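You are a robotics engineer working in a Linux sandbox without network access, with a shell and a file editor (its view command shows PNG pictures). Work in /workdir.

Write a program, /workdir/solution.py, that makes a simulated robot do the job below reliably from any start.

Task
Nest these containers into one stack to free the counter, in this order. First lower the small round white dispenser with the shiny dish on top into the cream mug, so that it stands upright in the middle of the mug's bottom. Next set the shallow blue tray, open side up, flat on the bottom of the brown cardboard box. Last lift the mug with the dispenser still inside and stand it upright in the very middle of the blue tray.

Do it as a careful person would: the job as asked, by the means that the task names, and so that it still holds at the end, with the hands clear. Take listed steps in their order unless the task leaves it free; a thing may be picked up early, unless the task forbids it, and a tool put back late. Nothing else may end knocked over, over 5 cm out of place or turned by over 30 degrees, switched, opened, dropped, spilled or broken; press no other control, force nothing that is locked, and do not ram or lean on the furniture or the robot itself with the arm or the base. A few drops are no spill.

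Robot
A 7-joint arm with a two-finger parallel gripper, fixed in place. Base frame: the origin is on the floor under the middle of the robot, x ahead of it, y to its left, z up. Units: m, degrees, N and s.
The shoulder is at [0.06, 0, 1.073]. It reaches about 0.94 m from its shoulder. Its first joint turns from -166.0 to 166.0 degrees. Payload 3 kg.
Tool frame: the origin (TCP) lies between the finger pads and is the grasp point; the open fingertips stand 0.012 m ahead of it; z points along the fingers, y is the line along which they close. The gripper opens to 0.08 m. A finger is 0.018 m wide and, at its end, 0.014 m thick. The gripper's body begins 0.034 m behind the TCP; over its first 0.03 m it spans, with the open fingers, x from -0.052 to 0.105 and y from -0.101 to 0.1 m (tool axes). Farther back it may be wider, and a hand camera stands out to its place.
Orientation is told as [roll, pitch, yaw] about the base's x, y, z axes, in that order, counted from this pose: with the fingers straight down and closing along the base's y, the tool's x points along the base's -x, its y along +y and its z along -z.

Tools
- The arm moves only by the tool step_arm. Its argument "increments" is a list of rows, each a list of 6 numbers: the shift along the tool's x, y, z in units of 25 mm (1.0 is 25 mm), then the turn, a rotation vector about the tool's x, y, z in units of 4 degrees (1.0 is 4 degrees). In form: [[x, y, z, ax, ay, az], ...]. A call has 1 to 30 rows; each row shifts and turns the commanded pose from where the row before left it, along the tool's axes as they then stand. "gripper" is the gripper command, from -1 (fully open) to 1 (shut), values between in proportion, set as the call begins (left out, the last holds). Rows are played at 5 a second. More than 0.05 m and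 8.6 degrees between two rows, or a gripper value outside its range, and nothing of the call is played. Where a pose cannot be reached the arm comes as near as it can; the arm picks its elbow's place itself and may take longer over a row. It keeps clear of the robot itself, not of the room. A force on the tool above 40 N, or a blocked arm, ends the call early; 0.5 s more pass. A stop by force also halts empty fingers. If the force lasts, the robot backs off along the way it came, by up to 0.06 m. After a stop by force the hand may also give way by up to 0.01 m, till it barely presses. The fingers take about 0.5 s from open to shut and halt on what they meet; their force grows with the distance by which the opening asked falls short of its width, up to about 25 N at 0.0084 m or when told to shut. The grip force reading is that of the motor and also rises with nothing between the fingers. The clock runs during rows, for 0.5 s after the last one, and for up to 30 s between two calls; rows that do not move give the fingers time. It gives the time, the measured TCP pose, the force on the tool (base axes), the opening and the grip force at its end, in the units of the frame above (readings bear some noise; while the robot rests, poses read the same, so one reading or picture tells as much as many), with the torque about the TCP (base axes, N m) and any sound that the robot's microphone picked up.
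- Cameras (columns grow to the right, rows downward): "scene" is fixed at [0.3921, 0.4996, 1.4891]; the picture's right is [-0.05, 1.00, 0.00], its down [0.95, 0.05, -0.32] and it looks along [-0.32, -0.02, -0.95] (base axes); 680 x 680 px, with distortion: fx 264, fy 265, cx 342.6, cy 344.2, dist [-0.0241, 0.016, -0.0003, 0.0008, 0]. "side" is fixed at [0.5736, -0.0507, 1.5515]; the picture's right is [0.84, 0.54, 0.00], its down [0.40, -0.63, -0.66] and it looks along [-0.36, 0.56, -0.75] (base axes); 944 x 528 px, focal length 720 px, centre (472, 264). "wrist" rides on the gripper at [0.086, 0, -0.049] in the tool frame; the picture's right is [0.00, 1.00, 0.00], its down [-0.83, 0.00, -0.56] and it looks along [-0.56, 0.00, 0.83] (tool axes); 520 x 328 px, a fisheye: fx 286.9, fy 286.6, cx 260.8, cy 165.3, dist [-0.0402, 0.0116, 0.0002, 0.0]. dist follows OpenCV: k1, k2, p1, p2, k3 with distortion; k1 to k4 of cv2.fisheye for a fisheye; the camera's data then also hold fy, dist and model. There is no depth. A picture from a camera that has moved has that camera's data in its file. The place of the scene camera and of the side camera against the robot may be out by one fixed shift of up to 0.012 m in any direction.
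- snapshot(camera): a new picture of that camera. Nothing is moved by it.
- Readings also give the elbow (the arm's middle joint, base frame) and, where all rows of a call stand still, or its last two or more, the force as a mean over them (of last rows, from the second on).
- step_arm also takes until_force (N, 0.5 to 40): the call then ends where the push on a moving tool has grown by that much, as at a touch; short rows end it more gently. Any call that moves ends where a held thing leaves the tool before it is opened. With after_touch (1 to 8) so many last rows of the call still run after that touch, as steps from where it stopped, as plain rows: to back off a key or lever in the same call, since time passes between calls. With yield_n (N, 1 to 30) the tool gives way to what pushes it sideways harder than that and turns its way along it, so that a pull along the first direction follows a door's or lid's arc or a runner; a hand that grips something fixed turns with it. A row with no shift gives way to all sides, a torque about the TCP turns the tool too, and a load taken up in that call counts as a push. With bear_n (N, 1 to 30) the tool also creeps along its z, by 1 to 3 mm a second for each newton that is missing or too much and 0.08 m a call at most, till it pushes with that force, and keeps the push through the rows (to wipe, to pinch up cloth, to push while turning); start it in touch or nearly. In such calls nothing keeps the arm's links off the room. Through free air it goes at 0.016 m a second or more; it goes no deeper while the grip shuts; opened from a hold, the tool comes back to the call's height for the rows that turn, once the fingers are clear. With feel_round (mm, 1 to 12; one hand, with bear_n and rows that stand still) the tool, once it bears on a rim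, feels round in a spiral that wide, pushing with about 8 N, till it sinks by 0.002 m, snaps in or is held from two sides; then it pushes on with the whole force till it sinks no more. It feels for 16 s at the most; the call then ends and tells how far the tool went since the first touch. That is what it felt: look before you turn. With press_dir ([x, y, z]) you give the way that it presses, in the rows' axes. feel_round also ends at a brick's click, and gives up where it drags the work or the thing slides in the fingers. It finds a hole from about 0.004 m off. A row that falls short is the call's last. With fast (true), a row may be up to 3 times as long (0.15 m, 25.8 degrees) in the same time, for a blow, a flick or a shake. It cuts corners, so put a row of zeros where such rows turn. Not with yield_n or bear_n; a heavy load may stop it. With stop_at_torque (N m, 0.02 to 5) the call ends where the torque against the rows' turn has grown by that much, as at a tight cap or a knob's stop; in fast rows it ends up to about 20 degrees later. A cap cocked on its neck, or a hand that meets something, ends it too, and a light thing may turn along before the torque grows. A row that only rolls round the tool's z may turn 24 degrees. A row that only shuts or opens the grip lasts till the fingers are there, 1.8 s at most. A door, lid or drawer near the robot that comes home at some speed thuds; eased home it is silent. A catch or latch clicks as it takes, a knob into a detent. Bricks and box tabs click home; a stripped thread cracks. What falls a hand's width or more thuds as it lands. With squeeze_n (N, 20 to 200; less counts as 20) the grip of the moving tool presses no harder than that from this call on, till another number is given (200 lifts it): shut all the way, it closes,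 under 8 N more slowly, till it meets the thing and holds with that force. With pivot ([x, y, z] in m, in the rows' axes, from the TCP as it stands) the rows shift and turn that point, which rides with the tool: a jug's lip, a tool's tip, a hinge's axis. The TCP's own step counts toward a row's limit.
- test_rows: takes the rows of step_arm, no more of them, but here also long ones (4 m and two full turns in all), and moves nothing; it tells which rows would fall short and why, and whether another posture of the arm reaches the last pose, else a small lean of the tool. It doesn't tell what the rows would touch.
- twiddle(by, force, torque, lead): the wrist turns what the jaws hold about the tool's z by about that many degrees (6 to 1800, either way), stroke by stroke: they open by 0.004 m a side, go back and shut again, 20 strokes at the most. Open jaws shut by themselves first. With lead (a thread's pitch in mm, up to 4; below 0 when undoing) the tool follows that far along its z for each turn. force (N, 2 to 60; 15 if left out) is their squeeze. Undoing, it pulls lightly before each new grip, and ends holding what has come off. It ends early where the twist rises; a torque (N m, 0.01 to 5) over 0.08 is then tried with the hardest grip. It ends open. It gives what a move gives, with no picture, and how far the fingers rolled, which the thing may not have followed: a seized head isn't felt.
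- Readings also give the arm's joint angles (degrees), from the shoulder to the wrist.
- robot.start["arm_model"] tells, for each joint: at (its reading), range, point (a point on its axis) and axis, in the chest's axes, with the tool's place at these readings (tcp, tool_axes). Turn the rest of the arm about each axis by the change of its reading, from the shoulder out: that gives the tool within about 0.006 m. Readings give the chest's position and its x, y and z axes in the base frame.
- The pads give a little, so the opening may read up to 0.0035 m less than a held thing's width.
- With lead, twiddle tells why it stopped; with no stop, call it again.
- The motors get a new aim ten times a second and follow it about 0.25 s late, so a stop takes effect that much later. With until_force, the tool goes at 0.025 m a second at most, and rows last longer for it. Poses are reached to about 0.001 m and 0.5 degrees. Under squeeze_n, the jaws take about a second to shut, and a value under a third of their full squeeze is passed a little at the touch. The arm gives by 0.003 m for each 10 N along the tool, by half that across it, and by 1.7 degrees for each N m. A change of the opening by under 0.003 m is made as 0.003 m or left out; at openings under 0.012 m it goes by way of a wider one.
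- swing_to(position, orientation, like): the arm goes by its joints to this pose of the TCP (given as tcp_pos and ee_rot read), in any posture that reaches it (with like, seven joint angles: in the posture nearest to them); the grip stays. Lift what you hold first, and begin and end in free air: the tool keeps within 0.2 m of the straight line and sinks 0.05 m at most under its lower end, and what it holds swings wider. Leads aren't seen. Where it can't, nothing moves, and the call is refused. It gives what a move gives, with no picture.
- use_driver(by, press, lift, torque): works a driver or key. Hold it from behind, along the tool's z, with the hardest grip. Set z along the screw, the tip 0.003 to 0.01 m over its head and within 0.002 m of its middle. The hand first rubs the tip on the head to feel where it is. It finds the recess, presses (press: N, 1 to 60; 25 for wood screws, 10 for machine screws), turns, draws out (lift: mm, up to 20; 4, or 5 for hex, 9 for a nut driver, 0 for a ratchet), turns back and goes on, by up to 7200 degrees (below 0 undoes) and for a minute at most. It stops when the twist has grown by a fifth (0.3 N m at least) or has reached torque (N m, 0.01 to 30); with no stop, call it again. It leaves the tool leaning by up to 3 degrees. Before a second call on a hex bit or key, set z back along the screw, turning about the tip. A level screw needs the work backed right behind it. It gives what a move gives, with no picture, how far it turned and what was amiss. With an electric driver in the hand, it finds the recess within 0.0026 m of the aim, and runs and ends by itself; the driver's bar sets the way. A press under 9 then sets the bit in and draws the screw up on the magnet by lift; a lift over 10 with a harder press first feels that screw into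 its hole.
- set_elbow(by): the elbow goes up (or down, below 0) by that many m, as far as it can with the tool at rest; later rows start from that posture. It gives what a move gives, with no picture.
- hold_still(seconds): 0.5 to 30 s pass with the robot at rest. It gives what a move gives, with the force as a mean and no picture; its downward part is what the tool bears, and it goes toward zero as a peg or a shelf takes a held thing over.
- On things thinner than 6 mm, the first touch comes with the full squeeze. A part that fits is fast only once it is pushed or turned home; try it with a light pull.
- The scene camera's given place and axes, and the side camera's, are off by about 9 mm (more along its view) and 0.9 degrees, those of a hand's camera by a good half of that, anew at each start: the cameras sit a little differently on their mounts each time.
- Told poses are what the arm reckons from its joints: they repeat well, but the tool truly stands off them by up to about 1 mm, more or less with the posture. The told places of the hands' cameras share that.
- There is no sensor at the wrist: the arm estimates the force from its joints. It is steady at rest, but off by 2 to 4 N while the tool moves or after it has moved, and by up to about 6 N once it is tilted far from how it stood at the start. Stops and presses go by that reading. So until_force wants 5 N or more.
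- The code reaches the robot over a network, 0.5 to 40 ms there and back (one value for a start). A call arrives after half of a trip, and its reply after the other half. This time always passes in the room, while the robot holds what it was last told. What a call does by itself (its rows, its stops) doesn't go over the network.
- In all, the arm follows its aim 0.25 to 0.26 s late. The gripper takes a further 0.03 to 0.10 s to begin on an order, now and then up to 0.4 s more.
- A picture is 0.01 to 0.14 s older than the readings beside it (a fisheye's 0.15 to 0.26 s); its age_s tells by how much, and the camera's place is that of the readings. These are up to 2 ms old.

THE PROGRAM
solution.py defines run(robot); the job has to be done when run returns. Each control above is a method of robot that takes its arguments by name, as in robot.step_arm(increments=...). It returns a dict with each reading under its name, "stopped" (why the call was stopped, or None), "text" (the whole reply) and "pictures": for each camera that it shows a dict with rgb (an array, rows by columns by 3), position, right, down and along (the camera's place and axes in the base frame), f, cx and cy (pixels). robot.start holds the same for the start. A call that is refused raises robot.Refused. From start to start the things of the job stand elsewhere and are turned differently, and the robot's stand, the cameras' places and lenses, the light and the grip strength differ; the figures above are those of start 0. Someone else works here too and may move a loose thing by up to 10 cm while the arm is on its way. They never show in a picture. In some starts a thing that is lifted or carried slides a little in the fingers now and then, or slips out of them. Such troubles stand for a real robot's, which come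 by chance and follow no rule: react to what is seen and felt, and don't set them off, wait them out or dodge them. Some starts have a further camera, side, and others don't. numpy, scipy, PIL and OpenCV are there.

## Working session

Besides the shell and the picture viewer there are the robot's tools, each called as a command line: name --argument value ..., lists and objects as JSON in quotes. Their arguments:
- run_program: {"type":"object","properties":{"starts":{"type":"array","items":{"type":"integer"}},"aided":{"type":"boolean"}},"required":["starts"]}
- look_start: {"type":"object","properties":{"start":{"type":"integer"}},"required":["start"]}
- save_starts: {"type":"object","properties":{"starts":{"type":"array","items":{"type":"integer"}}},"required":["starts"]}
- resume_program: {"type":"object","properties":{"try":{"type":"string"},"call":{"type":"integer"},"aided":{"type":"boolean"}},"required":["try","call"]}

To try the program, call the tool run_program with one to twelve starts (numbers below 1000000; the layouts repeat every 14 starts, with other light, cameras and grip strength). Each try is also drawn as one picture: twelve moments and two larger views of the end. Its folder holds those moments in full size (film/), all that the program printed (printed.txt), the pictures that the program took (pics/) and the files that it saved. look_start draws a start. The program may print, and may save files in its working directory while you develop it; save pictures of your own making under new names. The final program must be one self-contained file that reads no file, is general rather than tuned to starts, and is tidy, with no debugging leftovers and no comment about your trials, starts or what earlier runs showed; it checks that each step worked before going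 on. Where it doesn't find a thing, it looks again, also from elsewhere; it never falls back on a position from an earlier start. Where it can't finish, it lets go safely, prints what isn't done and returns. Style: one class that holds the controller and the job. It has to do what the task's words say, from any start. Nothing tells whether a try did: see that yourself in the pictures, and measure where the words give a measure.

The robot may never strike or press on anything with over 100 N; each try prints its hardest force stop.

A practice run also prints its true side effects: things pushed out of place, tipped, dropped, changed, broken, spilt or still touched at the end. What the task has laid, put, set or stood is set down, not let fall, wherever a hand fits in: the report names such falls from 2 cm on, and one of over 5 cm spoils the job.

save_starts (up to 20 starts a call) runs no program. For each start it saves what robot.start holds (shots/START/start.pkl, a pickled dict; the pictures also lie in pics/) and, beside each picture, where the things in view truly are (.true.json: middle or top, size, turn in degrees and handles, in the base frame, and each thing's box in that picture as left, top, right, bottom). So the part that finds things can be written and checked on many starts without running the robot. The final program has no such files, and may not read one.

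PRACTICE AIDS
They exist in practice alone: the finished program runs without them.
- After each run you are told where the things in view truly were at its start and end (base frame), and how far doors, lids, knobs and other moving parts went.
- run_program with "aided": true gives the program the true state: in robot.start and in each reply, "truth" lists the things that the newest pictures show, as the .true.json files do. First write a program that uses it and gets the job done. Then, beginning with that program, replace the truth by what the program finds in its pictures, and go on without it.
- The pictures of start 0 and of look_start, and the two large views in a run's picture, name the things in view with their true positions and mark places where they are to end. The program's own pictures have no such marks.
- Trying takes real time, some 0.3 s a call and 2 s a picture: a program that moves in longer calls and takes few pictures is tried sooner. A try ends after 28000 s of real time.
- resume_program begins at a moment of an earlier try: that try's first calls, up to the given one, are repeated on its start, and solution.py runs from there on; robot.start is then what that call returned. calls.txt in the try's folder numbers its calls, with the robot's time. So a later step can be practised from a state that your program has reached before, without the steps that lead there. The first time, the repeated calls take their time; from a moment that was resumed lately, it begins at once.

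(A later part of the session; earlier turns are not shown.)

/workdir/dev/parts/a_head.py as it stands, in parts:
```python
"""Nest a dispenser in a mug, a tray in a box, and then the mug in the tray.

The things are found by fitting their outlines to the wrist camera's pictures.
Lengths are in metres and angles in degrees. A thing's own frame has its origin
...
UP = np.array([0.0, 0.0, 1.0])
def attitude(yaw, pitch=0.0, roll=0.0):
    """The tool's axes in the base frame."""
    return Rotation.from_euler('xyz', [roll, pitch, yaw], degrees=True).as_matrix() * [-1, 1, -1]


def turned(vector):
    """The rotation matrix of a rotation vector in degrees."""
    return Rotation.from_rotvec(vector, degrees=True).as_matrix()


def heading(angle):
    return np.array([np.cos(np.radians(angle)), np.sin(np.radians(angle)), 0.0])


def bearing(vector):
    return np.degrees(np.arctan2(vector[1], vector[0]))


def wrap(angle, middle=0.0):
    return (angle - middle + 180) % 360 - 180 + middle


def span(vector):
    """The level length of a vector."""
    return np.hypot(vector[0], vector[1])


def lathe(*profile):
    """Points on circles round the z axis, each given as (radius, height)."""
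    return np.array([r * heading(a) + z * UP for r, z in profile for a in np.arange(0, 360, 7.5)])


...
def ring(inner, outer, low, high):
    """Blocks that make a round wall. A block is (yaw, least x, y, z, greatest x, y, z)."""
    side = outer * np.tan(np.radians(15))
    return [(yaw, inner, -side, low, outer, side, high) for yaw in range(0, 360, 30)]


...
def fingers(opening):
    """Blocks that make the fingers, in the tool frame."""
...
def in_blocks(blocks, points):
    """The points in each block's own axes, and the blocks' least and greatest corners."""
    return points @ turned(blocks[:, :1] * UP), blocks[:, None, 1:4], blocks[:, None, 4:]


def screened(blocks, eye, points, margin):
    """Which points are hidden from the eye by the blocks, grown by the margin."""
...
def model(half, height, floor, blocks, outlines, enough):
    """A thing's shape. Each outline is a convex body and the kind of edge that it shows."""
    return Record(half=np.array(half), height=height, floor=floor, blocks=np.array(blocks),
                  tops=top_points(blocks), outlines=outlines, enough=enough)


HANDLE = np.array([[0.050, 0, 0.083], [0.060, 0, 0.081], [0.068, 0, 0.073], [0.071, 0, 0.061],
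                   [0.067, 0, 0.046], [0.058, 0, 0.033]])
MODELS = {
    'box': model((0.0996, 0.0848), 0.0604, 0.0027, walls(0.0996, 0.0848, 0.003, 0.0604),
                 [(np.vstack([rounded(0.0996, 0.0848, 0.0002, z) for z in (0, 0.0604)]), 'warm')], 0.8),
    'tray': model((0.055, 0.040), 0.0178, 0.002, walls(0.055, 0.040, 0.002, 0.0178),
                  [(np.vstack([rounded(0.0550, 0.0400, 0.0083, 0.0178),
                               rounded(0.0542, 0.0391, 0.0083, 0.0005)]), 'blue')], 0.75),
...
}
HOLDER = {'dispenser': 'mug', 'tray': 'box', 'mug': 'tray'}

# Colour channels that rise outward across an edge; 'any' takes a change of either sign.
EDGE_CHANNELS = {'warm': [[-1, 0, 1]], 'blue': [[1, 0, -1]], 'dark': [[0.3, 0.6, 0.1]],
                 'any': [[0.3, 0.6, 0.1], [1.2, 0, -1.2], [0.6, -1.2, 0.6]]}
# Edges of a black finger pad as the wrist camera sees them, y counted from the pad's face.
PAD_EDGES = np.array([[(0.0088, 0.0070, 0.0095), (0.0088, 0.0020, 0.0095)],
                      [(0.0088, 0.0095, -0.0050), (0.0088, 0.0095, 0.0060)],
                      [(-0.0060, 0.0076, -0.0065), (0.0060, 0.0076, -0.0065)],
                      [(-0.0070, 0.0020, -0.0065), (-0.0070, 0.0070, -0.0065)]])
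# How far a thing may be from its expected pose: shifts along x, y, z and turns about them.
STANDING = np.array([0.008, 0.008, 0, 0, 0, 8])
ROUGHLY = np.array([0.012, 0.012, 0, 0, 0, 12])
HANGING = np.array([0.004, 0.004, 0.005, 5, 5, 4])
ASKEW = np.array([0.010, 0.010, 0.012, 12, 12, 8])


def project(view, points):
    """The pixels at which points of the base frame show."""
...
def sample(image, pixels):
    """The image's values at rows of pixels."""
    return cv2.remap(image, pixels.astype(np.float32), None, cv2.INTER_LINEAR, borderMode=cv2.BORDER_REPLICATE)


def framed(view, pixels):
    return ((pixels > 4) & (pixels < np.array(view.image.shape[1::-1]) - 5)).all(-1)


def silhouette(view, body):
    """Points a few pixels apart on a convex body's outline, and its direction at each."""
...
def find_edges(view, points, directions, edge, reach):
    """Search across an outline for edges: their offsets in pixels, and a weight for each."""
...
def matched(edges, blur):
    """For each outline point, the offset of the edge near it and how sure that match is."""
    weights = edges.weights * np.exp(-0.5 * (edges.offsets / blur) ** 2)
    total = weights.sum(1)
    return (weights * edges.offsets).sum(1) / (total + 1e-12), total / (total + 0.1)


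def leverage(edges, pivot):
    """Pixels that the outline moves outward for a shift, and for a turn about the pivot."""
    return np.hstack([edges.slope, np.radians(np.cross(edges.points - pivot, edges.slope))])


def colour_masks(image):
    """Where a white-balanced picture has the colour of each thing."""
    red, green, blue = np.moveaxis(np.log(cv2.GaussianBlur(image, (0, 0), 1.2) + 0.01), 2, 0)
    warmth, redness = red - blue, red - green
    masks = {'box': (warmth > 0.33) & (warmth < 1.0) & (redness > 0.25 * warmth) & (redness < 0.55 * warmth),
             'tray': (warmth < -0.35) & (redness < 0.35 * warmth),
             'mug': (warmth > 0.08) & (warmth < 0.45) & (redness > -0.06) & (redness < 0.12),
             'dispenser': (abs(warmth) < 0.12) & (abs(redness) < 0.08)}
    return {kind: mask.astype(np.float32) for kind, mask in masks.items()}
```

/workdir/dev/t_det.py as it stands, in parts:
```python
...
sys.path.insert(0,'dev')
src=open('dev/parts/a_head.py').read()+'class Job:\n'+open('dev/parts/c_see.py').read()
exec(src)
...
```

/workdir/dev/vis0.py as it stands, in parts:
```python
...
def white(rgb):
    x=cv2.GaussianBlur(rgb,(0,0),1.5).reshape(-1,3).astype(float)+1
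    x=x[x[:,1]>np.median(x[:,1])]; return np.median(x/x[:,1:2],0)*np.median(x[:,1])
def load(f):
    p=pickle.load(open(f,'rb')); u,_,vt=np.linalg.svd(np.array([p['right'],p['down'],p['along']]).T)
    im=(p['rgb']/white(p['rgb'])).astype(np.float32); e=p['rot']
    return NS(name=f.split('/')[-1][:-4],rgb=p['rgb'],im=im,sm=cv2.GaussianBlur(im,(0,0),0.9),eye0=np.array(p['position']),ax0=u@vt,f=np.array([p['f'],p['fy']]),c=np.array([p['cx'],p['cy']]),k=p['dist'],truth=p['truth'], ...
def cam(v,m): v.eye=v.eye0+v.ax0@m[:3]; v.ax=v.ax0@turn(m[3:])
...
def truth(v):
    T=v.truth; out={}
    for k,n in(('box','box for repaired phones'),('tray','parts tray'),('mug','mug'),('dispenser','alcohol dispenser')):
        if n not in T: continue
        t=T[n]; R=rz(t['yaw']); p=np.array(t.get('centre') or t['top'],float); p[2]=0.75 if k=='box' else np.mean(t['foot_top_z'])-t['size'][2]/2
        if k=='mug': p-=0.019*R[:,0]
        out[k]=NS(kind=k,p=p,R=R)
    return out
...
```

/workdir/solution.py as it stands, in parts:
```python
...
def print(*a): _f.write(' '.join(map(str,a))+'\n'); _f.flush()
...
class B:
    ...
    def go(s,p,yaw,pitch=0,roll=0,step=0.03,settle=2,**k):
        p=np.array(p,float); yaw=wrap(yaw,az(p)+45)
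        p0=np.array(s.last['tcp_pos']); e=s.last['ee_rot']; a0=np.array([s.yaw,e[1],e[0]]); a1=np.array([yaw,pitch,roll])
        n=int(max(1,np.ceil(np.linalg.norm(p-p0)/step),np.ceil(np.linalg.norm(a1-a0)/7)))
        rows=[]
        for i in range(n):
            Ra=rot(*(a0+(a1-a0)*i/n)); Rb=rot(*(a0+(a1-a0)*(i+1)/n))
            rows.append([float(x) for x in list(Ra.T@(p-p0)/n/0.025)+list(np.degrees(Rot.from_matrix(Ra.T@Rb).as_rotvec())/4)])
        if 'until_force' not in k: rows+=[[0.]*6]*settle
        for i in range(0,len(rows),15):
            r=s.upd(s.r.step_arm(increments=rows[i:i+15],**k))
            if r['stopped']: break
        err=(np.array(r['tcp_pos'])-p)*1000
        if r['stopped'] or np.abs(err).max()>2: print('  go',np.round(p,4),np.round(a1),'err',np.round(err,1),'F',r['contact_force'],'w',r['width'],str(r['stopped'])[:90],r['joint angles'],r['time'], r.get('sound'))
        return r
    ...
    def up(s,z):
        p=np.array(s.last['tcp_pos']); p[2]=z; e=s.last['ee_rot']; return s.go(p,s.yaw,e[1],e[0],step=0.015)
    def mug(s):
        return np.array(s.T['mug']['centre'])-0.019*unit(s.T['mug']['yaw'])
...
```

```bash
cd /workdir && python3 - <<'E'
s=open('dev/parts/a_head.py').read()
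s=s[:s.index('def colour_masks')]+'''def chroma_of(image):
    """Each pixel's warmth (red over blue) and redness (red over green), whatever its brightness."""
    red, green, blue = np.moveaxis(np.log(cv2.GaussianBlur(image, (0, 0), 1.2) + 0.01), 2, 0)
    return np.dstack([red - blue, red - green])


def coloured(kind, chroma):
    """Where the chroma is that of a thing: brown, blue, cream or white."""
    warmth, redness = np.moveaxis(chroma, -1, 0)
    return {'box': (warmth > 0.33) & (warmth < 1.0) & (redness > 0.25 * warmth) & (redness < 0.55 * warmth),
            'tray': (warmth < -0.35) & (redness < 0.35 * warmth),
            'mug': (warmth > 0.08) & (warmth < 0.45) & (redness > -0.06) & (redness < 0.12),
            'dispenser': (abs(warmth) < 0.12) & (abs(redness) < 0.08)}[kind].astype(np.float32)


def posed(kind, foot, axes):
    """A thing at a pose, as yet matched to no picture."""
    return Record(kind=kind, model=MODELS[kind], foot=np.array(foot), axes=axes, match=0.0, share=0.0, tint=0.0)


def tilt_of(thing):
    return np.degrees(np.arccos(np.clip(thing.axes[2, 2], -1, 1)))


def within(thing, holder):
    """Whether a thing's foot lies inside a container."""
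    return (abs((thing.foot - holder.foot) @ holder.axes)[:2] < holder.model.half).all()


'''
s=s.replace('''HOLDER = {'dispenser': 'mug', 'tray': 'box', 'mug': 'tray'}
''','''HOLDER = {'dispenser': 'mug', 'tray': 'box', 'mug': 'tray'}
ROUND = ('mug', 'dispenser')

# For each thing: how far below its top the fingertips go, and the hand's openings round it.
HOLDS = {'dispenser': Record(depth=0.006, approach=0.072, held=(0.042, 0.051), release=0.056),
         'tray': Record(depth=0.007, approach=0.020, held=(0.0005, 0.004), release=0.012),
         'mug': Record(depth=0.015, approach=0.020, held=(0.002, 0.010), release=0.014)}
FINGERTIP = 0.012
HAND_BODY = (0, -0.052, -0.104, -0.150, 0.105, 0.104, -0.035)
FULL_STRETCH = 0.708
NOMINAL_COUNTER = 0.75
ATTEMPTS = 8
''')
s=s.replace('''ASKEW = np.array([0.010, 0.010, 0.012, 12, 12, 8])
''','''ASKEW = np.array([0.010, 0.010, 0.012, 12, 12, 8])
MOUNT_SPREAD = np.array([0.004, 0.004, 0.008, 0.6, 0.6, 0.6])
''')
s=s.replace('''def lathe(''','''def raised(pose, height):
    """A pose (x, y, z, yaw, pitch, roll) moved straight up."""
    return pose + [0, 0, height, 0, 0, 0]


def lathe(''',1)
open('dev/parts/a_head.py','w').write(s)
E
cat > dev/parts/b_move.py <<'E'
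class Nester:
    """The controller and the job."""

    def __init__(self, robot):
        self.robot = robot
        self.reading = robot.start
        arm = robot.start['arm_model']
        self.shoulder = np.add(robot.start['chest position'], arm['point'][1])
        self.middle_yaw = -np.mean(arm['range'][6])
        self.yaw_range = np.ptp(arm['range'][6]) / 2 - 22
        tcp, tool = self.tool_pose()
        wrist = robot.start['pictures']['wrist']
        self.camera_at, self.camera_along = (wrist['position'] - tcp) @ tool, wrist['along'] @ tool
        self.aim = self.measured_pose(self.azimuth(tcp) - robot.start['joint angles'][6])
        self.counter = NOMINAL_COUNTER
        self.mount = np.zeros(6)
        self.cast = None
        self.things = {}
        self.held = None
        self.snags = []

    # Moving. A pose of the tool is (x, y, z, yaw, pitch, roll).

    def tool_pose(self):
        return np.array(self.reading['tcp_pos']), attitude(*self.reading['ee_rot'][::-1])

    def measured_pose(self, near_yaw):
        roll, pitch, yaw = self.reading['ee_rot']
        return np.array([*self.reading['tcp_pos'], wrap(yaw, near_yaw), pitch, roll])

    def azimuth(self, point):
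        return bearing(point[:3] - self.shoulder)

    def pose_at(self, tcp, yaw, pitch=0.0, roll=0.0):
        """The pose with its yaw wound so that it lies in the wrist's range."""
        return np.array([*tcp, wrap(yaw, self.azimuth(tcp) + self.middle_yaw), pitch, roll])

    def stretch(self, pose):
        """How far the arm's last bending joint is from the shoulder."""
        along = attitude(*pose[3:])[:, 2]
        wrist = pose[:3] - 0.207 * along - self.shoulder
        return np.hypot(wrist @ along, np.linalg.norm(np.cross(wrist, along)) - 0.088)

    def reachable(self, pose):
        twist = pose[3] - self.azimuth(pose) - self.middle_yaw
        return self.stretch(pose) <= FULL_STRETCH and abs(twist) <= self.yaw_range

    def drawn_in(self, pose, stretch=FULL_STRETCH):
        """The pose moved toward the robot until it is in reach."""
        pose = pose.copy()
        while self.stretch(pose) > stretch and span(pose[:3] - self.shoulder) > 0.3:
            pose[:3] -= 0.002 * heading(self.azimuth(pose))
        return pose

    def move(self, goal, step=0.03, **options):
        """Go straight to a pose. False if the arm was stopped or did not get there."""
        step = min(step, 0.015) if self.held else step
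        for _ in range(3):
            change = goal - self.aim
            count = int(max(np.linalg.norm(change[:3]) / step, np.linalg.norm(change[3:]) / 6)) + 1
            path = [self.aim, *map(self.drawn_in, np.linspace(self.aim, goal, count + 1)[1:-1]), goal]
            rows = []
            for here, there in zip(path, path[1:]):
                axes = attitude(*here[3:])
                turn = Rotation.from_matrix(axes.T @ attitude(*there[3:])).as_rotvec(degrees=True)
                rows.append(np.append((there - here)[:3] @ axes / 0.025, turn / 4).tolist())
            for first in range(0, count, 30):
                self.reading = self.robot.step_arm(increments=rows[first:first + 30], **options)
                if self.reading['stopped']:
                    self.aim = self.measured_pose(path[min(first + 15, count)][3])
                    return False
            error = self.measured_pose(goal[3]) - goal
            if np.linalg.norm(error[:3]) < 0.005 and np.linalg.norm(error[3:]) < 2.5:
                self.aim = goal
                return True
            self.rest()
            self.aim = self.measured_pose(goal[3])
        return False

    def feel_to(self, goal):
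        """Go slowly to a pose, stopping at a touch."""
        return self.move(goal, step=0.005, until_force=8)

    def rest(self):
        self.reading = self.robot.hold_still(seconds=0.5)

    def open_to(self, opening):
        self.reading = self.robot.step_arm(increments=[[0.0] * 6], gripper=1 - opening / 0.04)

    def clear_height(self, goal):
        """The height at which the hand, and what it holds, passes over everything on the way to a pose."""
        if not self.held:
            return self.counter + 0.15
        way = np.linspace(self.aim[:2], goal[:2], 20)
        tops = [thing.foot[2] + thing.model.height for thing in self.bystanders(self.held.kind)
                if np.linalg.norm(way - thing.foot[:2], axis=1).min() < np.hypot(*thing.model.half) + 0.13]
        sag = np.sin(np.radians(180 - tilt_of(self.held))) * self.held.model.half[0]
        return max([self.counter + 0.03, *tops]) + self.held.foot[2] + sag + 0.018

    def travel(self, goal):
        """Go up to a clear height, across, and down to a pose; wide turns are made with the arm drawn in."""
        height = self.clear_height(goal)
        start, end = (raised(pose, max(0.0, height - pose[2])) for pose in (self.aim, goal))
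        way = [start, end, goal]
        if np.linalg.norm((end - start)[3:]) > 60:
            way[1:1] = [self.drawn_in(start, 0.66), self.drawn_in(end, 0.66)]
        return all(np.allclose(pose, self.aim, atol=1e-4) or self.move(pose) for pose in way)

    def lower(self, lowest):
        """Go down in short steps until something takes weight off the hand, or to the lowest height."""
        pushes = []
        while self.aim[2] > lowest + 1e-4:
            if not self.move(raised(self.aim, max(-0.002, lowest - self.aim[2]))):
                return
            pushes.append(self.reading['contact_force'][2])
            if len(pushes) > 2 and pushes[-1] > np.median(pushes[:-1]) + 4.5:
                return

E
cat > dev/parts/c_see.py <<'E'
    # Seeing

    def read_picture(self, picture, cast=None):
        """A white-balanced picture with its camera, and the hand's state beside it."""
        image = cv2.GaussianBlur(picture['rgb'].astype(np.float32) + 1, (0, 0), 0.9)
        bright = image[image[..., 1] >= np.median(image[..., 1])]
        if cast is None:
            cast = np.median(bright / bright[:, 1:2], axis=0)
        image /= cast * np.median(bright[:, 1])
        axes = Rotation.from_matrix(np.transpose([picture[k] for k in ('right', 'down', 'along')])).as_matrix()
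        eye = np.array(picture['position'])
        tcp, tool = self.tool_pose()
        return Record(image=image, cast=cast, chroma=chroma_of(image), fisheye=picture.get('model') == 'fisheye',
                      dist=picture.get('dist', (0, 0)), centre=np.array([picture['cx'], picture['cy']]),
                      focal=np.array([picture['f'], picture.get('fy', picture['f'])]),
                      told_eye=eye, told_axes=axes, eye=eye, axes=axes,
                      tcp=tcp, tool=tool, opening=self.reading['width'])

    def remount(self, view):
        """Correct a wrist view for the way that the camera truly sits on its mount."""
        view.eye = view.told_eye + view.told_axes @ self.mount[:3]
        view.axes = view.told_axes @ turned(self.mount[3:])
        return view

    def shoot(self):
        """A picture from the wrist, once the arm has settled."""
        self.rest()
        view = self.remount(self.read_picture(self.robot.snapshot(camera='wrist')['pictures']['wrist'], self.cast))
        if self.held:
            self.keep(self.in_hand())
        return view

    def visible(self, view, points, owner):
        """Which points lie in the picture, hidden neither by the fingers nor by a thing."""
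        hidden = screened(fingers(view.opening), (view.eye - view.tcp) @ view.tool,
                          (points - view.tcp) @ view.tool, 0.002)
        for thing in {**self.things, owner.kind: owner}.values():
            hidden |= screened(thing.model.blocks, (view.eye - thing.foot) @ thing.axes,
                               (points - thing.foot) @ thing.axes, -0.002 if thing is owner else 0.001)
        return framed(view, project(view, points)) & ~hidden

    def trace(self, view, thing, reach):
        """The edges near the visible part of a thing's outline, or None if too little of it shows."""
        parts, whole = [], 0
        for body, edge in thing.model.outlines:
            points, directions = silhouette(view, body @ thing.axes.T + thing.foot)
            shown = self.visible(view, points, thing)
            whole += len(points)
            if shown.any():
                parts.append(vars(find_edges(view, points[shown], directions[shown], edge, reach)))
        if sum(len(part['points']) for part in parts) < 15:
            return None
        edges = Record(**{key: np.concatenate([part[key] for part in parts]) for key in parts[0]})
        edges.share = len(edges.points) / whole
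        return edges

    def fit(self, view, guess, spread):
        """The pose near a guess that fits a picture best.

        Its share tells how much of the outline shows, its match how much of that lies on edges,
        and its tint how much of it has the thing's colour inside.
        """
        thing = posed(guess.kind, guess.foot, guess.axes)
        spread = spread * [1, 1, 1, 1, 1, guess.kind not in ROUND]
        reach = int(np.clip(1.5 * spread[0] * view.focal[0] / np.linalg.norm(view.eye - thing.foot), 8, 30))
        edges = self.trace(view, thing, reach)
        if edges is None:
            return thing
        top = thing.model.height * UP
        lever = leverage(edges, thing.foot + thing.axes @ top)
        change, rng = np.zeros(6), np.random.default_rng(0)
        for scale, blur in ((1.0, reach / 6), (0.3, max(1.0, reach / 12))):
            trials = change + np.vstack([np.zeros(6), rng.uniform(-scale, scale, (1000, 6))]) * spread
            misses = (edges.offsets - (trials @ lever.T)[..., None]) / blur
            change = trials[np.log(0.15 + (edges.weights * np.exp(-0.5 * misses ** 2)).sum(2)).sum(1).argmax()]
        stiffness = 10 / (spread + 1e-9) ** 2
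        for blur in (3, 2, 1.5, 1.2, 1.2, 1.2):
            thing.axes = turned(change[3:]) @ guess.axes
            thing.foot = guess.foot + change[:3] + (guess.axes - thing.axes) @ top
            edges = self.trace(view, thing, 7)
            if edges is None:
                return thing
            offsets, sure = matched(edges, blur)
            lever = leverage(edges, thing.foot + thing.axes @ top)
            change = change + np.linalg.solve(lever.T @ (sure[:, None] * lever) + np.diag(stiffness),
                                              lever.T @ (sure * offsets) - stiffness * change)
        thing.match, thing.share = (sure > 0.5).mean(), edges.share
        inside = sample(view.chroma, (edges.pixels - 3 * edges.outward)[None])[0]
        thing.tint, thing.chroma = coloured(thing.kind, inside).mean(), np.median(inside, axis=0)
        return thing

    def guesses(self, view, kind):
        """Likely poses of an upright thing: by its round top edge, or by its coloured footprint."""
        shape, height = MODELS[kind], view.eye[2] - self.counter
        cell = max(0.0015, height / 200)
        ticks = np.arange(-1.6 * height, 1.6 * height, cell)
        grid = np.dstack([*np.meshgrid(view.eye[0] + ticks, view.eye[1] + ticks),
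                          np.full((len(ticks),) * 2, self.counter)])
        top = project(view, grid + shape.height * UP)
        size = int(np.hypot(*shape.half) / cell) + 8
        x, y = np.meshgrid(*[np.arange(-size, size + 1) * cell] * 2)
        mask = coloured(kind, view.chroma)
        if kind in ROUND:
            flat = cv2.GaussianBlur(sample(view.image, top), (0, 0), 0.8) @ np.transpose(EDGE_CHANNELS['any'])
            dy, dx = np.gradient(flat, axis=(0, 1))
            field = ((dx + 1j * dy) ** 2).sum(2) / ((dx ** 2 + dy ** 2).sum(2) + 0.015 ** 2) * framed(view, top)
            rim, inner = (np.exp(-0.5 * ((np.hypot(x, y) - shape.half[0] + gap) / cell) ** 2) for gap in (0, 0.004))
            kernel = rim / rim.sum() * np.exp(2j * np.arctan2(y, x))
            roundness = cv2.filter2D(field.real, -1, kernel.real) + cv2.filter2D(field.imag, -1, kernel.imag)
            scores = [roundness * (0.3 + cv2.filter2D(sample(mask, top), -1, inner / inner.sum()))]
        else:
            footprint = (np.minimum(sample(mask, top), sample(mask, project(view, grid))) - 0.3) * framed(view, top)
            scores = []
            for yaw in range(0, 180, 10):
                outside = (abs(np.dstack([x, y]) @ turned(yaw * UP)[:2, :2]) - shape.half).max(2)
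                inside, border = outside < 0, (outside > 0) & (outside < 0.015)
                scores.append(cv2.filter2D(footprint, -1, inside / inside.sum() - border / border.sum()))
        scores = np.dstack(scores)
        best = scores.max(2) * (np.linalg.norm((grid - self.shoulder)[..., :2], axis=2) < 1.05)
        found = []
        while len(found) < 4 and best.max() > 0.2:
            peak = np.unravel_index(best.argmax(), best.shape)
            found.append(posed(kind, grid[peak], turned(10 * scores[peak].argmax() * UP)))
            best[np.linalg.norm(grid - grid[peak], axis=2) < 0.02] = 0
        return found

    def find_handle(self, view, mug):
        """Turn the mug's frame to where its colour shows beside it. False if that is unclear."""
        bare = posed('mug', mug.foot, mug.axes)
        bare.model = Record(blocks=np.array(ring(0, 0.043, 0, 0.097)))
        yaws = np.arange(0, 360, 5)
        points = HANDLE @ turned(-yaws[:, None] * UP) @ mug.axes.T + mug.foot
        shown = self.visible(view, points.reshape(-1, 3), bare).reshape(len(yaws), -1)
        unlike = np.linalg.norm(sample(view.chroma, project(view, points)) - mug.chroma, axis=2)
        score = (np.exp(-(unlike / 0.08) ** 2) * shown).sum(1) / (shown.sum(1) + 1)
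        score = sum(np.roll(score, k) for k in (-1, 0, 1)) / 3 - (np.roll(score, 4) + np.roll(score, -4)) / 2
        best = score.argmax()
        mug.axes = mug.axes @ turned(yaws[best] * UP)
        mug.scores = score[best], np.roll(score, -best)[6:-5].max()
        return score[best] > max(0.2, 2 * np.roll(score, -best)[6:-5].max())

    @staticmethod
    def trace_pads(view):
        """The edges near the outlines of the two finger pads."""
        starts, ends = np.moveaxis(PAD_EDGES + [0, view.opening / 2, 0], 1, 0)
        points = np.linspace(starts, ends, 6).reshape(-1, 3)
        directions = np.tile(ends - starts, (6, 1))
        return find_edges(view, view.tcp + np.vstack([points, points * [1, -1, 1]]) @ view.tool.T,
                          np.vstack([directions, directions * [-1, 1, -1]]) @ view.tool.T, 'dark', 7)

    def calibrate_roughly(self, views):
        """Find the wrist camera's shift on its mount from where the finger pads show."""
        shifts = np.array(list(product(np.linspace(-3, 3, 31), repeat=3))) * MOUNT_SPREAD[:3]
        contrast = 0
        for view in views:
            pads = self.trace_pads(view)
            pixels = project(view, pads.points - (shifts @ view.axes.T)[:, None])
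            outer, inner = (sample(view.image[..., 1], pixels + side * pads.outward) for side in (2.5, -2.5))
            contrast = contrast + ((outer - inner) / (outer + inner)).clip(-0.3, 0.3).sum(1)
        self.mount[:3] = shifts[contrast.argmax()]

    def calibrate(self, sightings):
        """Find the camera's mount and the counter's height that make all views of things and pads agree."""
        views = list({id(view): view for view, _ in sightings}.values())
        self.cast = np.median([view.cast for view in views], axis=0)
        spread = np.array([*MOUNT_SPREAD, 0.003, *[0.05, 0.05, 50] * len(MODELS)])
        for blur, apart in ((3, 0.02), (2, 0.008), (1.5, 0.005), (1.5, 0.004)):
            normal, right = np.diag(10 / spread ** 2), np.zeros(len(spread))
            right[:7] = -np.diag(normal)[:7] * [*self.mount, self.counter - NOMINAL_COUNTER]
            fits = [(view, self.fit(self.remount(view), self.seated(thing), STANDING)) for view, thing in sightings]
            sightings = [(view, thing) for view, thing in fits if thing.match > thing.model.enough]
            latest = {thing.kind: thing for _, thing in sightings}
            for view, thing in sightings + [(view, None) for view in views]:
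                if thing and span(thing.foot - latest[thing.kind].foot) > apart:
                    continue
                edges = self.trace(view, thing, 7) if thing else self.trace_pads(view)
                offsets, sure = matched(edges, blur)
                lever = np.zeros((len(offsets), len(spread)))
                lever[:, :6] = -leverage(edges, view.eye) @ np.kron(np.eye(2), view.axes)
                if thing:
                    own, last = leverage(edges, thing.foot), latest[thing.kind]
                    column = 7 + 3 * list(MODELS).index(thing.kind)
                    lever[:, [column, column + 1, 6, column + 2]] = own[:, [0, 1, 2, 5]]
                    turn = wrap(2 * (bearing(thing.axes[:, 0]) - bearing(last.axes[:, 0]))) / 2
                    offsets = offsets + own @ [*(thing.foot - last.foot), 0, 0, turn * (thing.kind not in ROUND)]
                normal += lever.T @ (sure[:, None] * lever)
                right += lever.T @ (sure * offsets)
            change = np.linalg.solve(normal, right)
            self.mount, self.counter = self.mount + change[:6], self.counter + change[6]

E
cat > dev/parts/d_find.py <<'E'
    # Knowing where things are

    def contents(self, kind):
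        """The things known to stand in a container, and in those."""
        return [inner for name, thing in self.things.items()
                if HOLDER.get(name) == kind and kind in self.things and within(thing, self.things[kind])
                and not (self.held and self.held.kind == name)
                for inner in (thing, *self.contents(name))]

    def bystanders(self, kind):
        """The things other than this one and its contents."""
        inner = [thing.kind for thing in self.contents(kind)]
        return [thing for name, thing in self.things.items() if name not in (kind, *inner)]

    def keep(self, thing):
        """Note a thing's new pose; its contents go along."""
        for inner in self.contents(thing.kind):
            inner.foot = inner.foot + thing.foot - self.things[thing.kind].foot
        self.things[thing.kind] = thing
        return thing

    def seated(self, thing):
        """The thing set upright on what is under it: the counter or a container's bottom."""
        floors = [other.foot[2] + other.model.floor for other in self.things.values()
                  if other.model.half[1] > thing.model.half[1] and within(thing, other)]
        return posed(thing.kind, [*thing.foot[:2], max([self.counter, *floors])],
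                     turned(bearing(thing.axes[:, 0]) * UP))

    def in_hand(self):
        """The held thing in the base frame."""
        tcp, tool = self.tool_pose()
        return posed(self.held.kind, tcp + tool @ self.held.foot, tool @ self.held.axes)

    def follow(self, view, kind):
        """Refit a thing near where it was last seen. None if it does not show there."""
        thing = self.fit(view, self.seated(self.things[kind]), STANDING)
        return self.keep(thing) if thing.match > thing.model.enough and thing.tint > 0.5 else None

    def search(self, view, kind):
        """Find a thing anywhere in a picture, or return None."""
        starts = [self.seated(guess) for guess in self.guesses(view, kind)]
        for spread in (ROUGHLY, ASKEW):
            fits = [self.fit(view, start, spread) for start in starts]
            fits = [thing for thing in fits if thing.match > thing.model.enough + 0.1 and thing.tint > 0.7
                    and thing.share > (0.45 if spread is ROUGHLY else 0.65)]
            if fits:
                return max(fits, key=lambda thing: thing.match * thing.tint)
        return None

    def spot(self, view, kind):
        """Find a thing in a picture, where it was last seen or elsewhere, and note its pose."""
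        near = self.follow(view, kind) if kind in self.things else None
        if near and near.match > near.model.enough + 0.13:
            return near
        far = self.search(view, kind)
        return self.keep(far) if far and not (near and far.match < near.match + 0.05) else near

    def look_at(self, point, turn=0, distance=0.25):
        """Take a picture of a point from above, turned about it; with a full hand, from beside it."""
        yaw = self.azimuth(point) + turn
        for pitch in (0,) if self.held else (20, 10, 0):
            tool = attitude(yaw, pitch)
            tcp = point - tool @ (self.camera_at + distance * self.camera_along)
            if self.held:
                tcp += 0.1 * tool[:, 1] * (1 if turn < 0 else -1)
            pose = self.pose_at(tcp, yaw, pitch)
            pose[2] = max(pose[2], self.clear_height(pose))
            if self.stretch(pose) < 0.69:
                break
        self.travel(self.drawn_in(pose, 0.69))
        return self.shoot()

    def sweep(self, azimuth):
        """Pictures of the counter from high up, ever farther to both sides of a direction."""
        for turn, radius in ((0, 0.55), (20, 0.6), (-20, 0.5), (0, 0.4), (45, 0.55), (-45, 0.55)):
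            point = self.shoulder * [1, 1, 0] + radius * heading(azimuth + turn) + self.counter * UP
            yield self.look_at(point, distance=0.45)

    def find(self, kind):
        """Look closely at a thing, from other sides and over the whole counter if need be."""
        for _ in range(2):
            for turn, distance in ((0, 0.25), (45, 0.35), (0, 0.25), (-45, 0.35), (45, 0.25)):
                view = self.look_at(self.seated(self.things[kind]).foot + 0.03 * UP, turn, distance)
                for other in self.bystanders(kind):
                    if within(self.things[kind], other) and not (self.held and self.held.kind == other.kind):
                        self.follow(view, other.kind)
                thing = self.spot(view, kind)
                if thing and thing.share > 0.2 and (kind != 'mug' or self.held or self.find_handle(view, thing)):
                    return view
            if not any(self.spot(view, kind) for view in self.sweep(self.azimuth(self.things['box'].foot))):
                break
        raise RuntimeError(f'the {kind} is not to be seen standing upright')

    def survey(self):
        """Find all four things, and calibrate the wrist camera on them."""
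        views = {name: self.read_picture(picture) for name, picture in self.robot.start['pictures'].items()}
        boxes = [self.fit(view, guess, ROUGHLY) for view in views.values() for guess in self.guesses(view, 'box')[:2]]
        box = max(boxes, key=lambda thing: thing.match * thing.tint * thing.share, default=None)
        sightings = []
        self.open_to(0.08)
        self.move(raised(self.aim, max(0.0, self.counter + 0.36 - self.aim[2])))
        for count, view in enumerate(self.sweep(self.azimuth(box.foot if box else self.aim))):
            if count == 0:
                self.calibrate_roughly([views['wrist'], view])
            found = [self.search(self.remount(view), kind) for kind in MODELS]
            sightings += [(view, self.keep(thing)) for thing in found if thing]
            if len(self.things) == len(MODELS):
                break
        else:
            raise RuntimeError('not found: ' + ', '.join(kind for kind in MODELS if kind not in self.things))
        for kind, turn in (('box', 50), ('box', -40), ('mug', -40)):
            view = self.look_at(self.things[kind].foot + 0.03 * UP, turn, 0.3)
            found = [self.fit(view, thing, ROUGHLY) for thing in self.things.values()]
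            sightings += [(view, self.keep(thing)) for thing in found
                          if thing.match > thing.model.enough + 0.1 and thing.share > 0.4]
        self.calibrate(sightings)
        for thing in list(self.things.values()):
            self.keep(self.seated(thing))

E
cat > dev/parts/e_job.py <<'E'
    # Planning

    @staticmethod
    def grips(kind):
        """Ways to hold a thing: a point on its top, the tool's yaw to it, its lean and a cost."""
        shape = MODELS[kind]
        if kind == 'dispenser':
            ways = [(np.zeros(3), yaw, 0, 0) for yaw in range(0, 360, 15)]
        elif kind == 'mug':
            ways = [(shape.half[0] * heading(side), side + flip, 0, 10 * abs(np.cos(np.radians(side))))
                    for side in range(60, 301, 15) for flip in (90, -90)]
        else:
            ways = [((shape.half[k % 2] - 0.001) * heading(90 * k)
                     + shift * (shape.half[1 - k % 2] - 0.02) * heading(90 * k + 90),
                     90 * k + flip, lean * flip / 90, 3 * lean + 25 * abs(shift) + 15 * (1 - k % 2))
                    for k, shift, flip, lean in product(range(4), (0, -0.5, 0.5, -1, 1), (90, -90), (0, 6, 12, 18, 24))]
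        return [Record(point=point + shape.height * UP, yaw=yaw, lean=lean, cost=cost) for point, yaw, lean, cost in ways]

    def grip_pose(self, thing, grip):
        yaw = bearing(thing.axes[:, 0]) + grip.yaw
        along = attitude(yaw, 0, grip.lean)[:, 2]
        tcp = thing.foot + thing.axes @ grip.point + (HOLDS[thing.kind].depth - FINGERTIP) * along
        return self.pose_at(tcp, yaw, 0, grip.lean)

    @staticmethod
    def as_held(kind, grip):
        """Where a grip puts a thing in the tool frame."""
        axes = attitude(grip.yaw).T
        return posed(kind, (FINGERTIP - HOLDS[kind].depth) * UP - axes @ grip.point, axes)

    @staticmethod
    def seats(kind):
        """Ways for a thing to stand in its holder: a shift from the middle, a yaw and a cost."""
        if kind == 'dispenser':
            ways = [((0, 0), yaw, 0) for yaw in range(0, 360, 15)]
        elif kind == 'mug':
            ways = [((0, 0), end + swing, abs(swing) / 3) for end in (0, 180) for swing in (0, -20, 20, -40, 40)]
        else:
            ways = [(shift, 90 * k, 40 * (k % 2) + 2000 * span(shift))
                    for k in range(4) for shift in product((0, -0.015, 0.015), (0, -0.01, 0.01))]
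        return [Record(shift=np.array([*shift, 0]), yaw=yaw, cost=cost) for shift, yaw, cost in ways]

    def seat_pose(self, held, seat):
        """The tool's pose at which a held thing stands on its holder's bottom."""
        holder = self.things[HOLDER[held.kind]]
        tool = holder.axes @ turned(seat.yaw * UP) @ held.axes.T
        roll, pitch, yaw = Rotation.from_matrix(tool * [-1, 1, -1]).as_euler('xyz', degrees=True)
        if held.kind != 'mug':
            roll = pitch = 0.0
        foot = holder.foot + holder.axes @ seat.shift + holder.model.floor * UP
        return self.pose_at(foot - attitude(yaw, pitch, roll) @ held.foot, yaw, pitch, roll)

    @staticmethod
    def gap(blocks, origin, axes, things):
        """The least distance from blocks at a pose to the tops of things."""
        points = np.vstack([thing.model.tops @ thing.axes.T + thing.foot for thing in things])
        local, low, high = in_blocks(blocks, (points - origin) @ axes)
        return np.maximum(low - local, local - high).max(2).min()

    def hand_gap(self, pose, opening, things):
        return self.gap(np.vstack([fingers(opening), HAND_BODY]), pose[:3], attitude(*pose[3:]), things)

    def strain(self, pose):
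        """A cost for working with the arm stretched or the wrist wound; infinite out of reach."""
        if not (self.reachable(pose) and self.reachable(raised(pose, 0.1))):
            return np.inf
        return 0.15 * abs(pose[3] - self.azimuth(pose)) + 600 * max(0.0, self.stretch(pose) - 0.68)

    def best_seat(self, held, from_yaw):
        """The cost of the best way to stand a held thing in its holder, and that way."""
        options = []
        for seat in self.seats(held.kind):
            pose = self.seat_pose(held, seat)
            options.append((seat.cost + self.strain(pose) + 0.1 * abs(pose[3] - from_yaw), pose, seat))
        others = self.bystanders(held.kind)
        for cost, pose, seat in sorted(options, key=lambda option: option[0]):
            if cost == np.inf or held.kind == 'dispenser':
                return cost, seat
            tool = attitude(*pose[3:])
            room = self.gap(held.model.blocks, pose[:3] + tool @ held.foot, tool @ held.axes,
                            [other for other in others if other.kind != 'tray'])
            if room > 0.004 and self.hand_gap(raised(pose, 0.008), HOLDS[held.kind].release, others) > 0.002:
                return cost, seat
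        return np.inf, None

    def clutter(self, view, tray, grip):
        """The share of the counter under the outer finger that does not look bare."""
        pose = self.grip_pose(tray, grip)
        tool = attitude(pose[3])
        side = np.sign((pose[:3] - tray.foot) @ tool[:, 1])
        patch = np.array(list(product((-0.01, 0, 0.01), side * np.linspace(0.010, 0.028, 4), [0.012])))
        points = pose[:3] + patch @ tool.T
        pixels = project(view, points)[None]
        bare = coloured('dispenser', sample(view.chroma, pixels) / 2) * (sample(view.image[..., 1], pixels) > 0.4)
        return ((1 - bare[0]) * self.visible(view, points, tray)).mean()

    def best_grip(self, view, kind):
        """The grip that has room, and that the arm reaches both here and in the holder."""
        thing, best, least = self.things[kind], None, np.inf
        for grip in self.grips(kind):
            pose = self.grip_pose(thing, grip)
            cost = grip.cost + self.strain(pose) + 60 * sum(span(pose[:3] - snag) < 0.025 for snag in self.snags)
            if cost >= least:
                continue
            room = self.hand_gap(pose, HOLDS[kind].approach, self.bystanders(kind))
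            if room < 0.003:
                continue
            cost += 4000 * max(0.0, 0.015 - room) + self.best_seat(self.as_held(kind, grip), pose[3])[0]
            if kind == 'tray':
                cost += 100 * self.clutter(view, thing, grip)
            if cost < least:
                best, least = grip, cost
        if best is None:
            raise RuntimeError(f'no grip on the {kind} is free and in reach')
        return best

    # Handling

    def holding(self):
        low, high = HOLDS[self.held.kind].held
        return low < self.reading['width'] < high

    def check_hold(self, view):
        """Whether the thing is still in the hand; if so, note how it hangs now."""
        if not self.holding():
            return False
        fits = [self.fit(view, self.in_hand(), HANGING)]
        if fits[0].match < fits[0].model.enough + 0.15:
            fits.append(self.fit(view, self.in_hand(), ASKEW))
        thing = max(fits, key=lambda fit: fit.match)
        if thing.match > thing.model.enough:
            self.keep(thing)
            self.held = posed(thing.kind, (thing.foot - view.tcp) @ view.tool, view.tool.T @ thing.axes)
        return True

    def pick_up(self, kind, grip):
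        """Go down to a thing, looking on the way that it is still there, grip it and lift it a little."""
        first, hold = self.things[kind], HOLDS[kind]
        self.open_to(hold.approach)
        for stage, height in enumerate((0.06, hold.depth + 0.012, 0.0)):
            pose = raised(self.grip_pose(self.things[kind], grip), height)
            if not (self.feel_to(pose) if stage else self.travel(pose)):
                self.snags.append(pose[:3])
                return False
            thing = self.follow(self.shoot(), kind)
            if not thing or span(thing.foot - first.foot) > 0.006:
                return False
        self.open_to(0.0)
        self.held = self.as_held(kind, grip)
        return self.holding() and self.move(raised(self.aim, 0.025), step=0.008) and self.check_hold(self.shoot())

    def line_up(self, seat, height):
        """Bring the held thing over its seat, by pictures that show it together with its holder."""
        holder = HOLDER[self.held.kind]
        first = self.things[holder]
        for _ in range(4):
            view = self.shoot()
            if not self.check_hold(view):
                return False
            seen = self.follow(view, holder)
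            if not seen or span(seen.foot - first.foot) > 0.01:
                return False
            error = raised(self.seat_pose(self.held, seat), height) - self.measured_pose(self.aim[3])
            error[3] = wrap(error[3])
            if span(error) < (0.003 if holder == 'box' else 0.0007) and np.linalg.norm(error[3:]) < 1.5:
                break
            if not self.move(self.aim + error, step=0.005):
                return False
        return True

    def set_down(self):
        """Carry the held thing to its holder and lower it in. True when it is ready to be let go."""
        kind = self.held.kind
        holder = HOLDER[kind]
        cost, seat = self.best_seat(self.held, self.aim[3])
        if cost == np.inf:
            return False
        pose = self.seat_pose(self.held, seat)
        height = self.clear_height(pose) - pose[2]
        if not (self.travel(raised(pose, height)) and self.line_up(seat, height)):
            return False
        if kind == 'mug':
            near = MODELS[holder].height + 0.006
            if not (self.feel_to(raised(self.aim, near - height)) and self.line_up(seat, near)):
                return False
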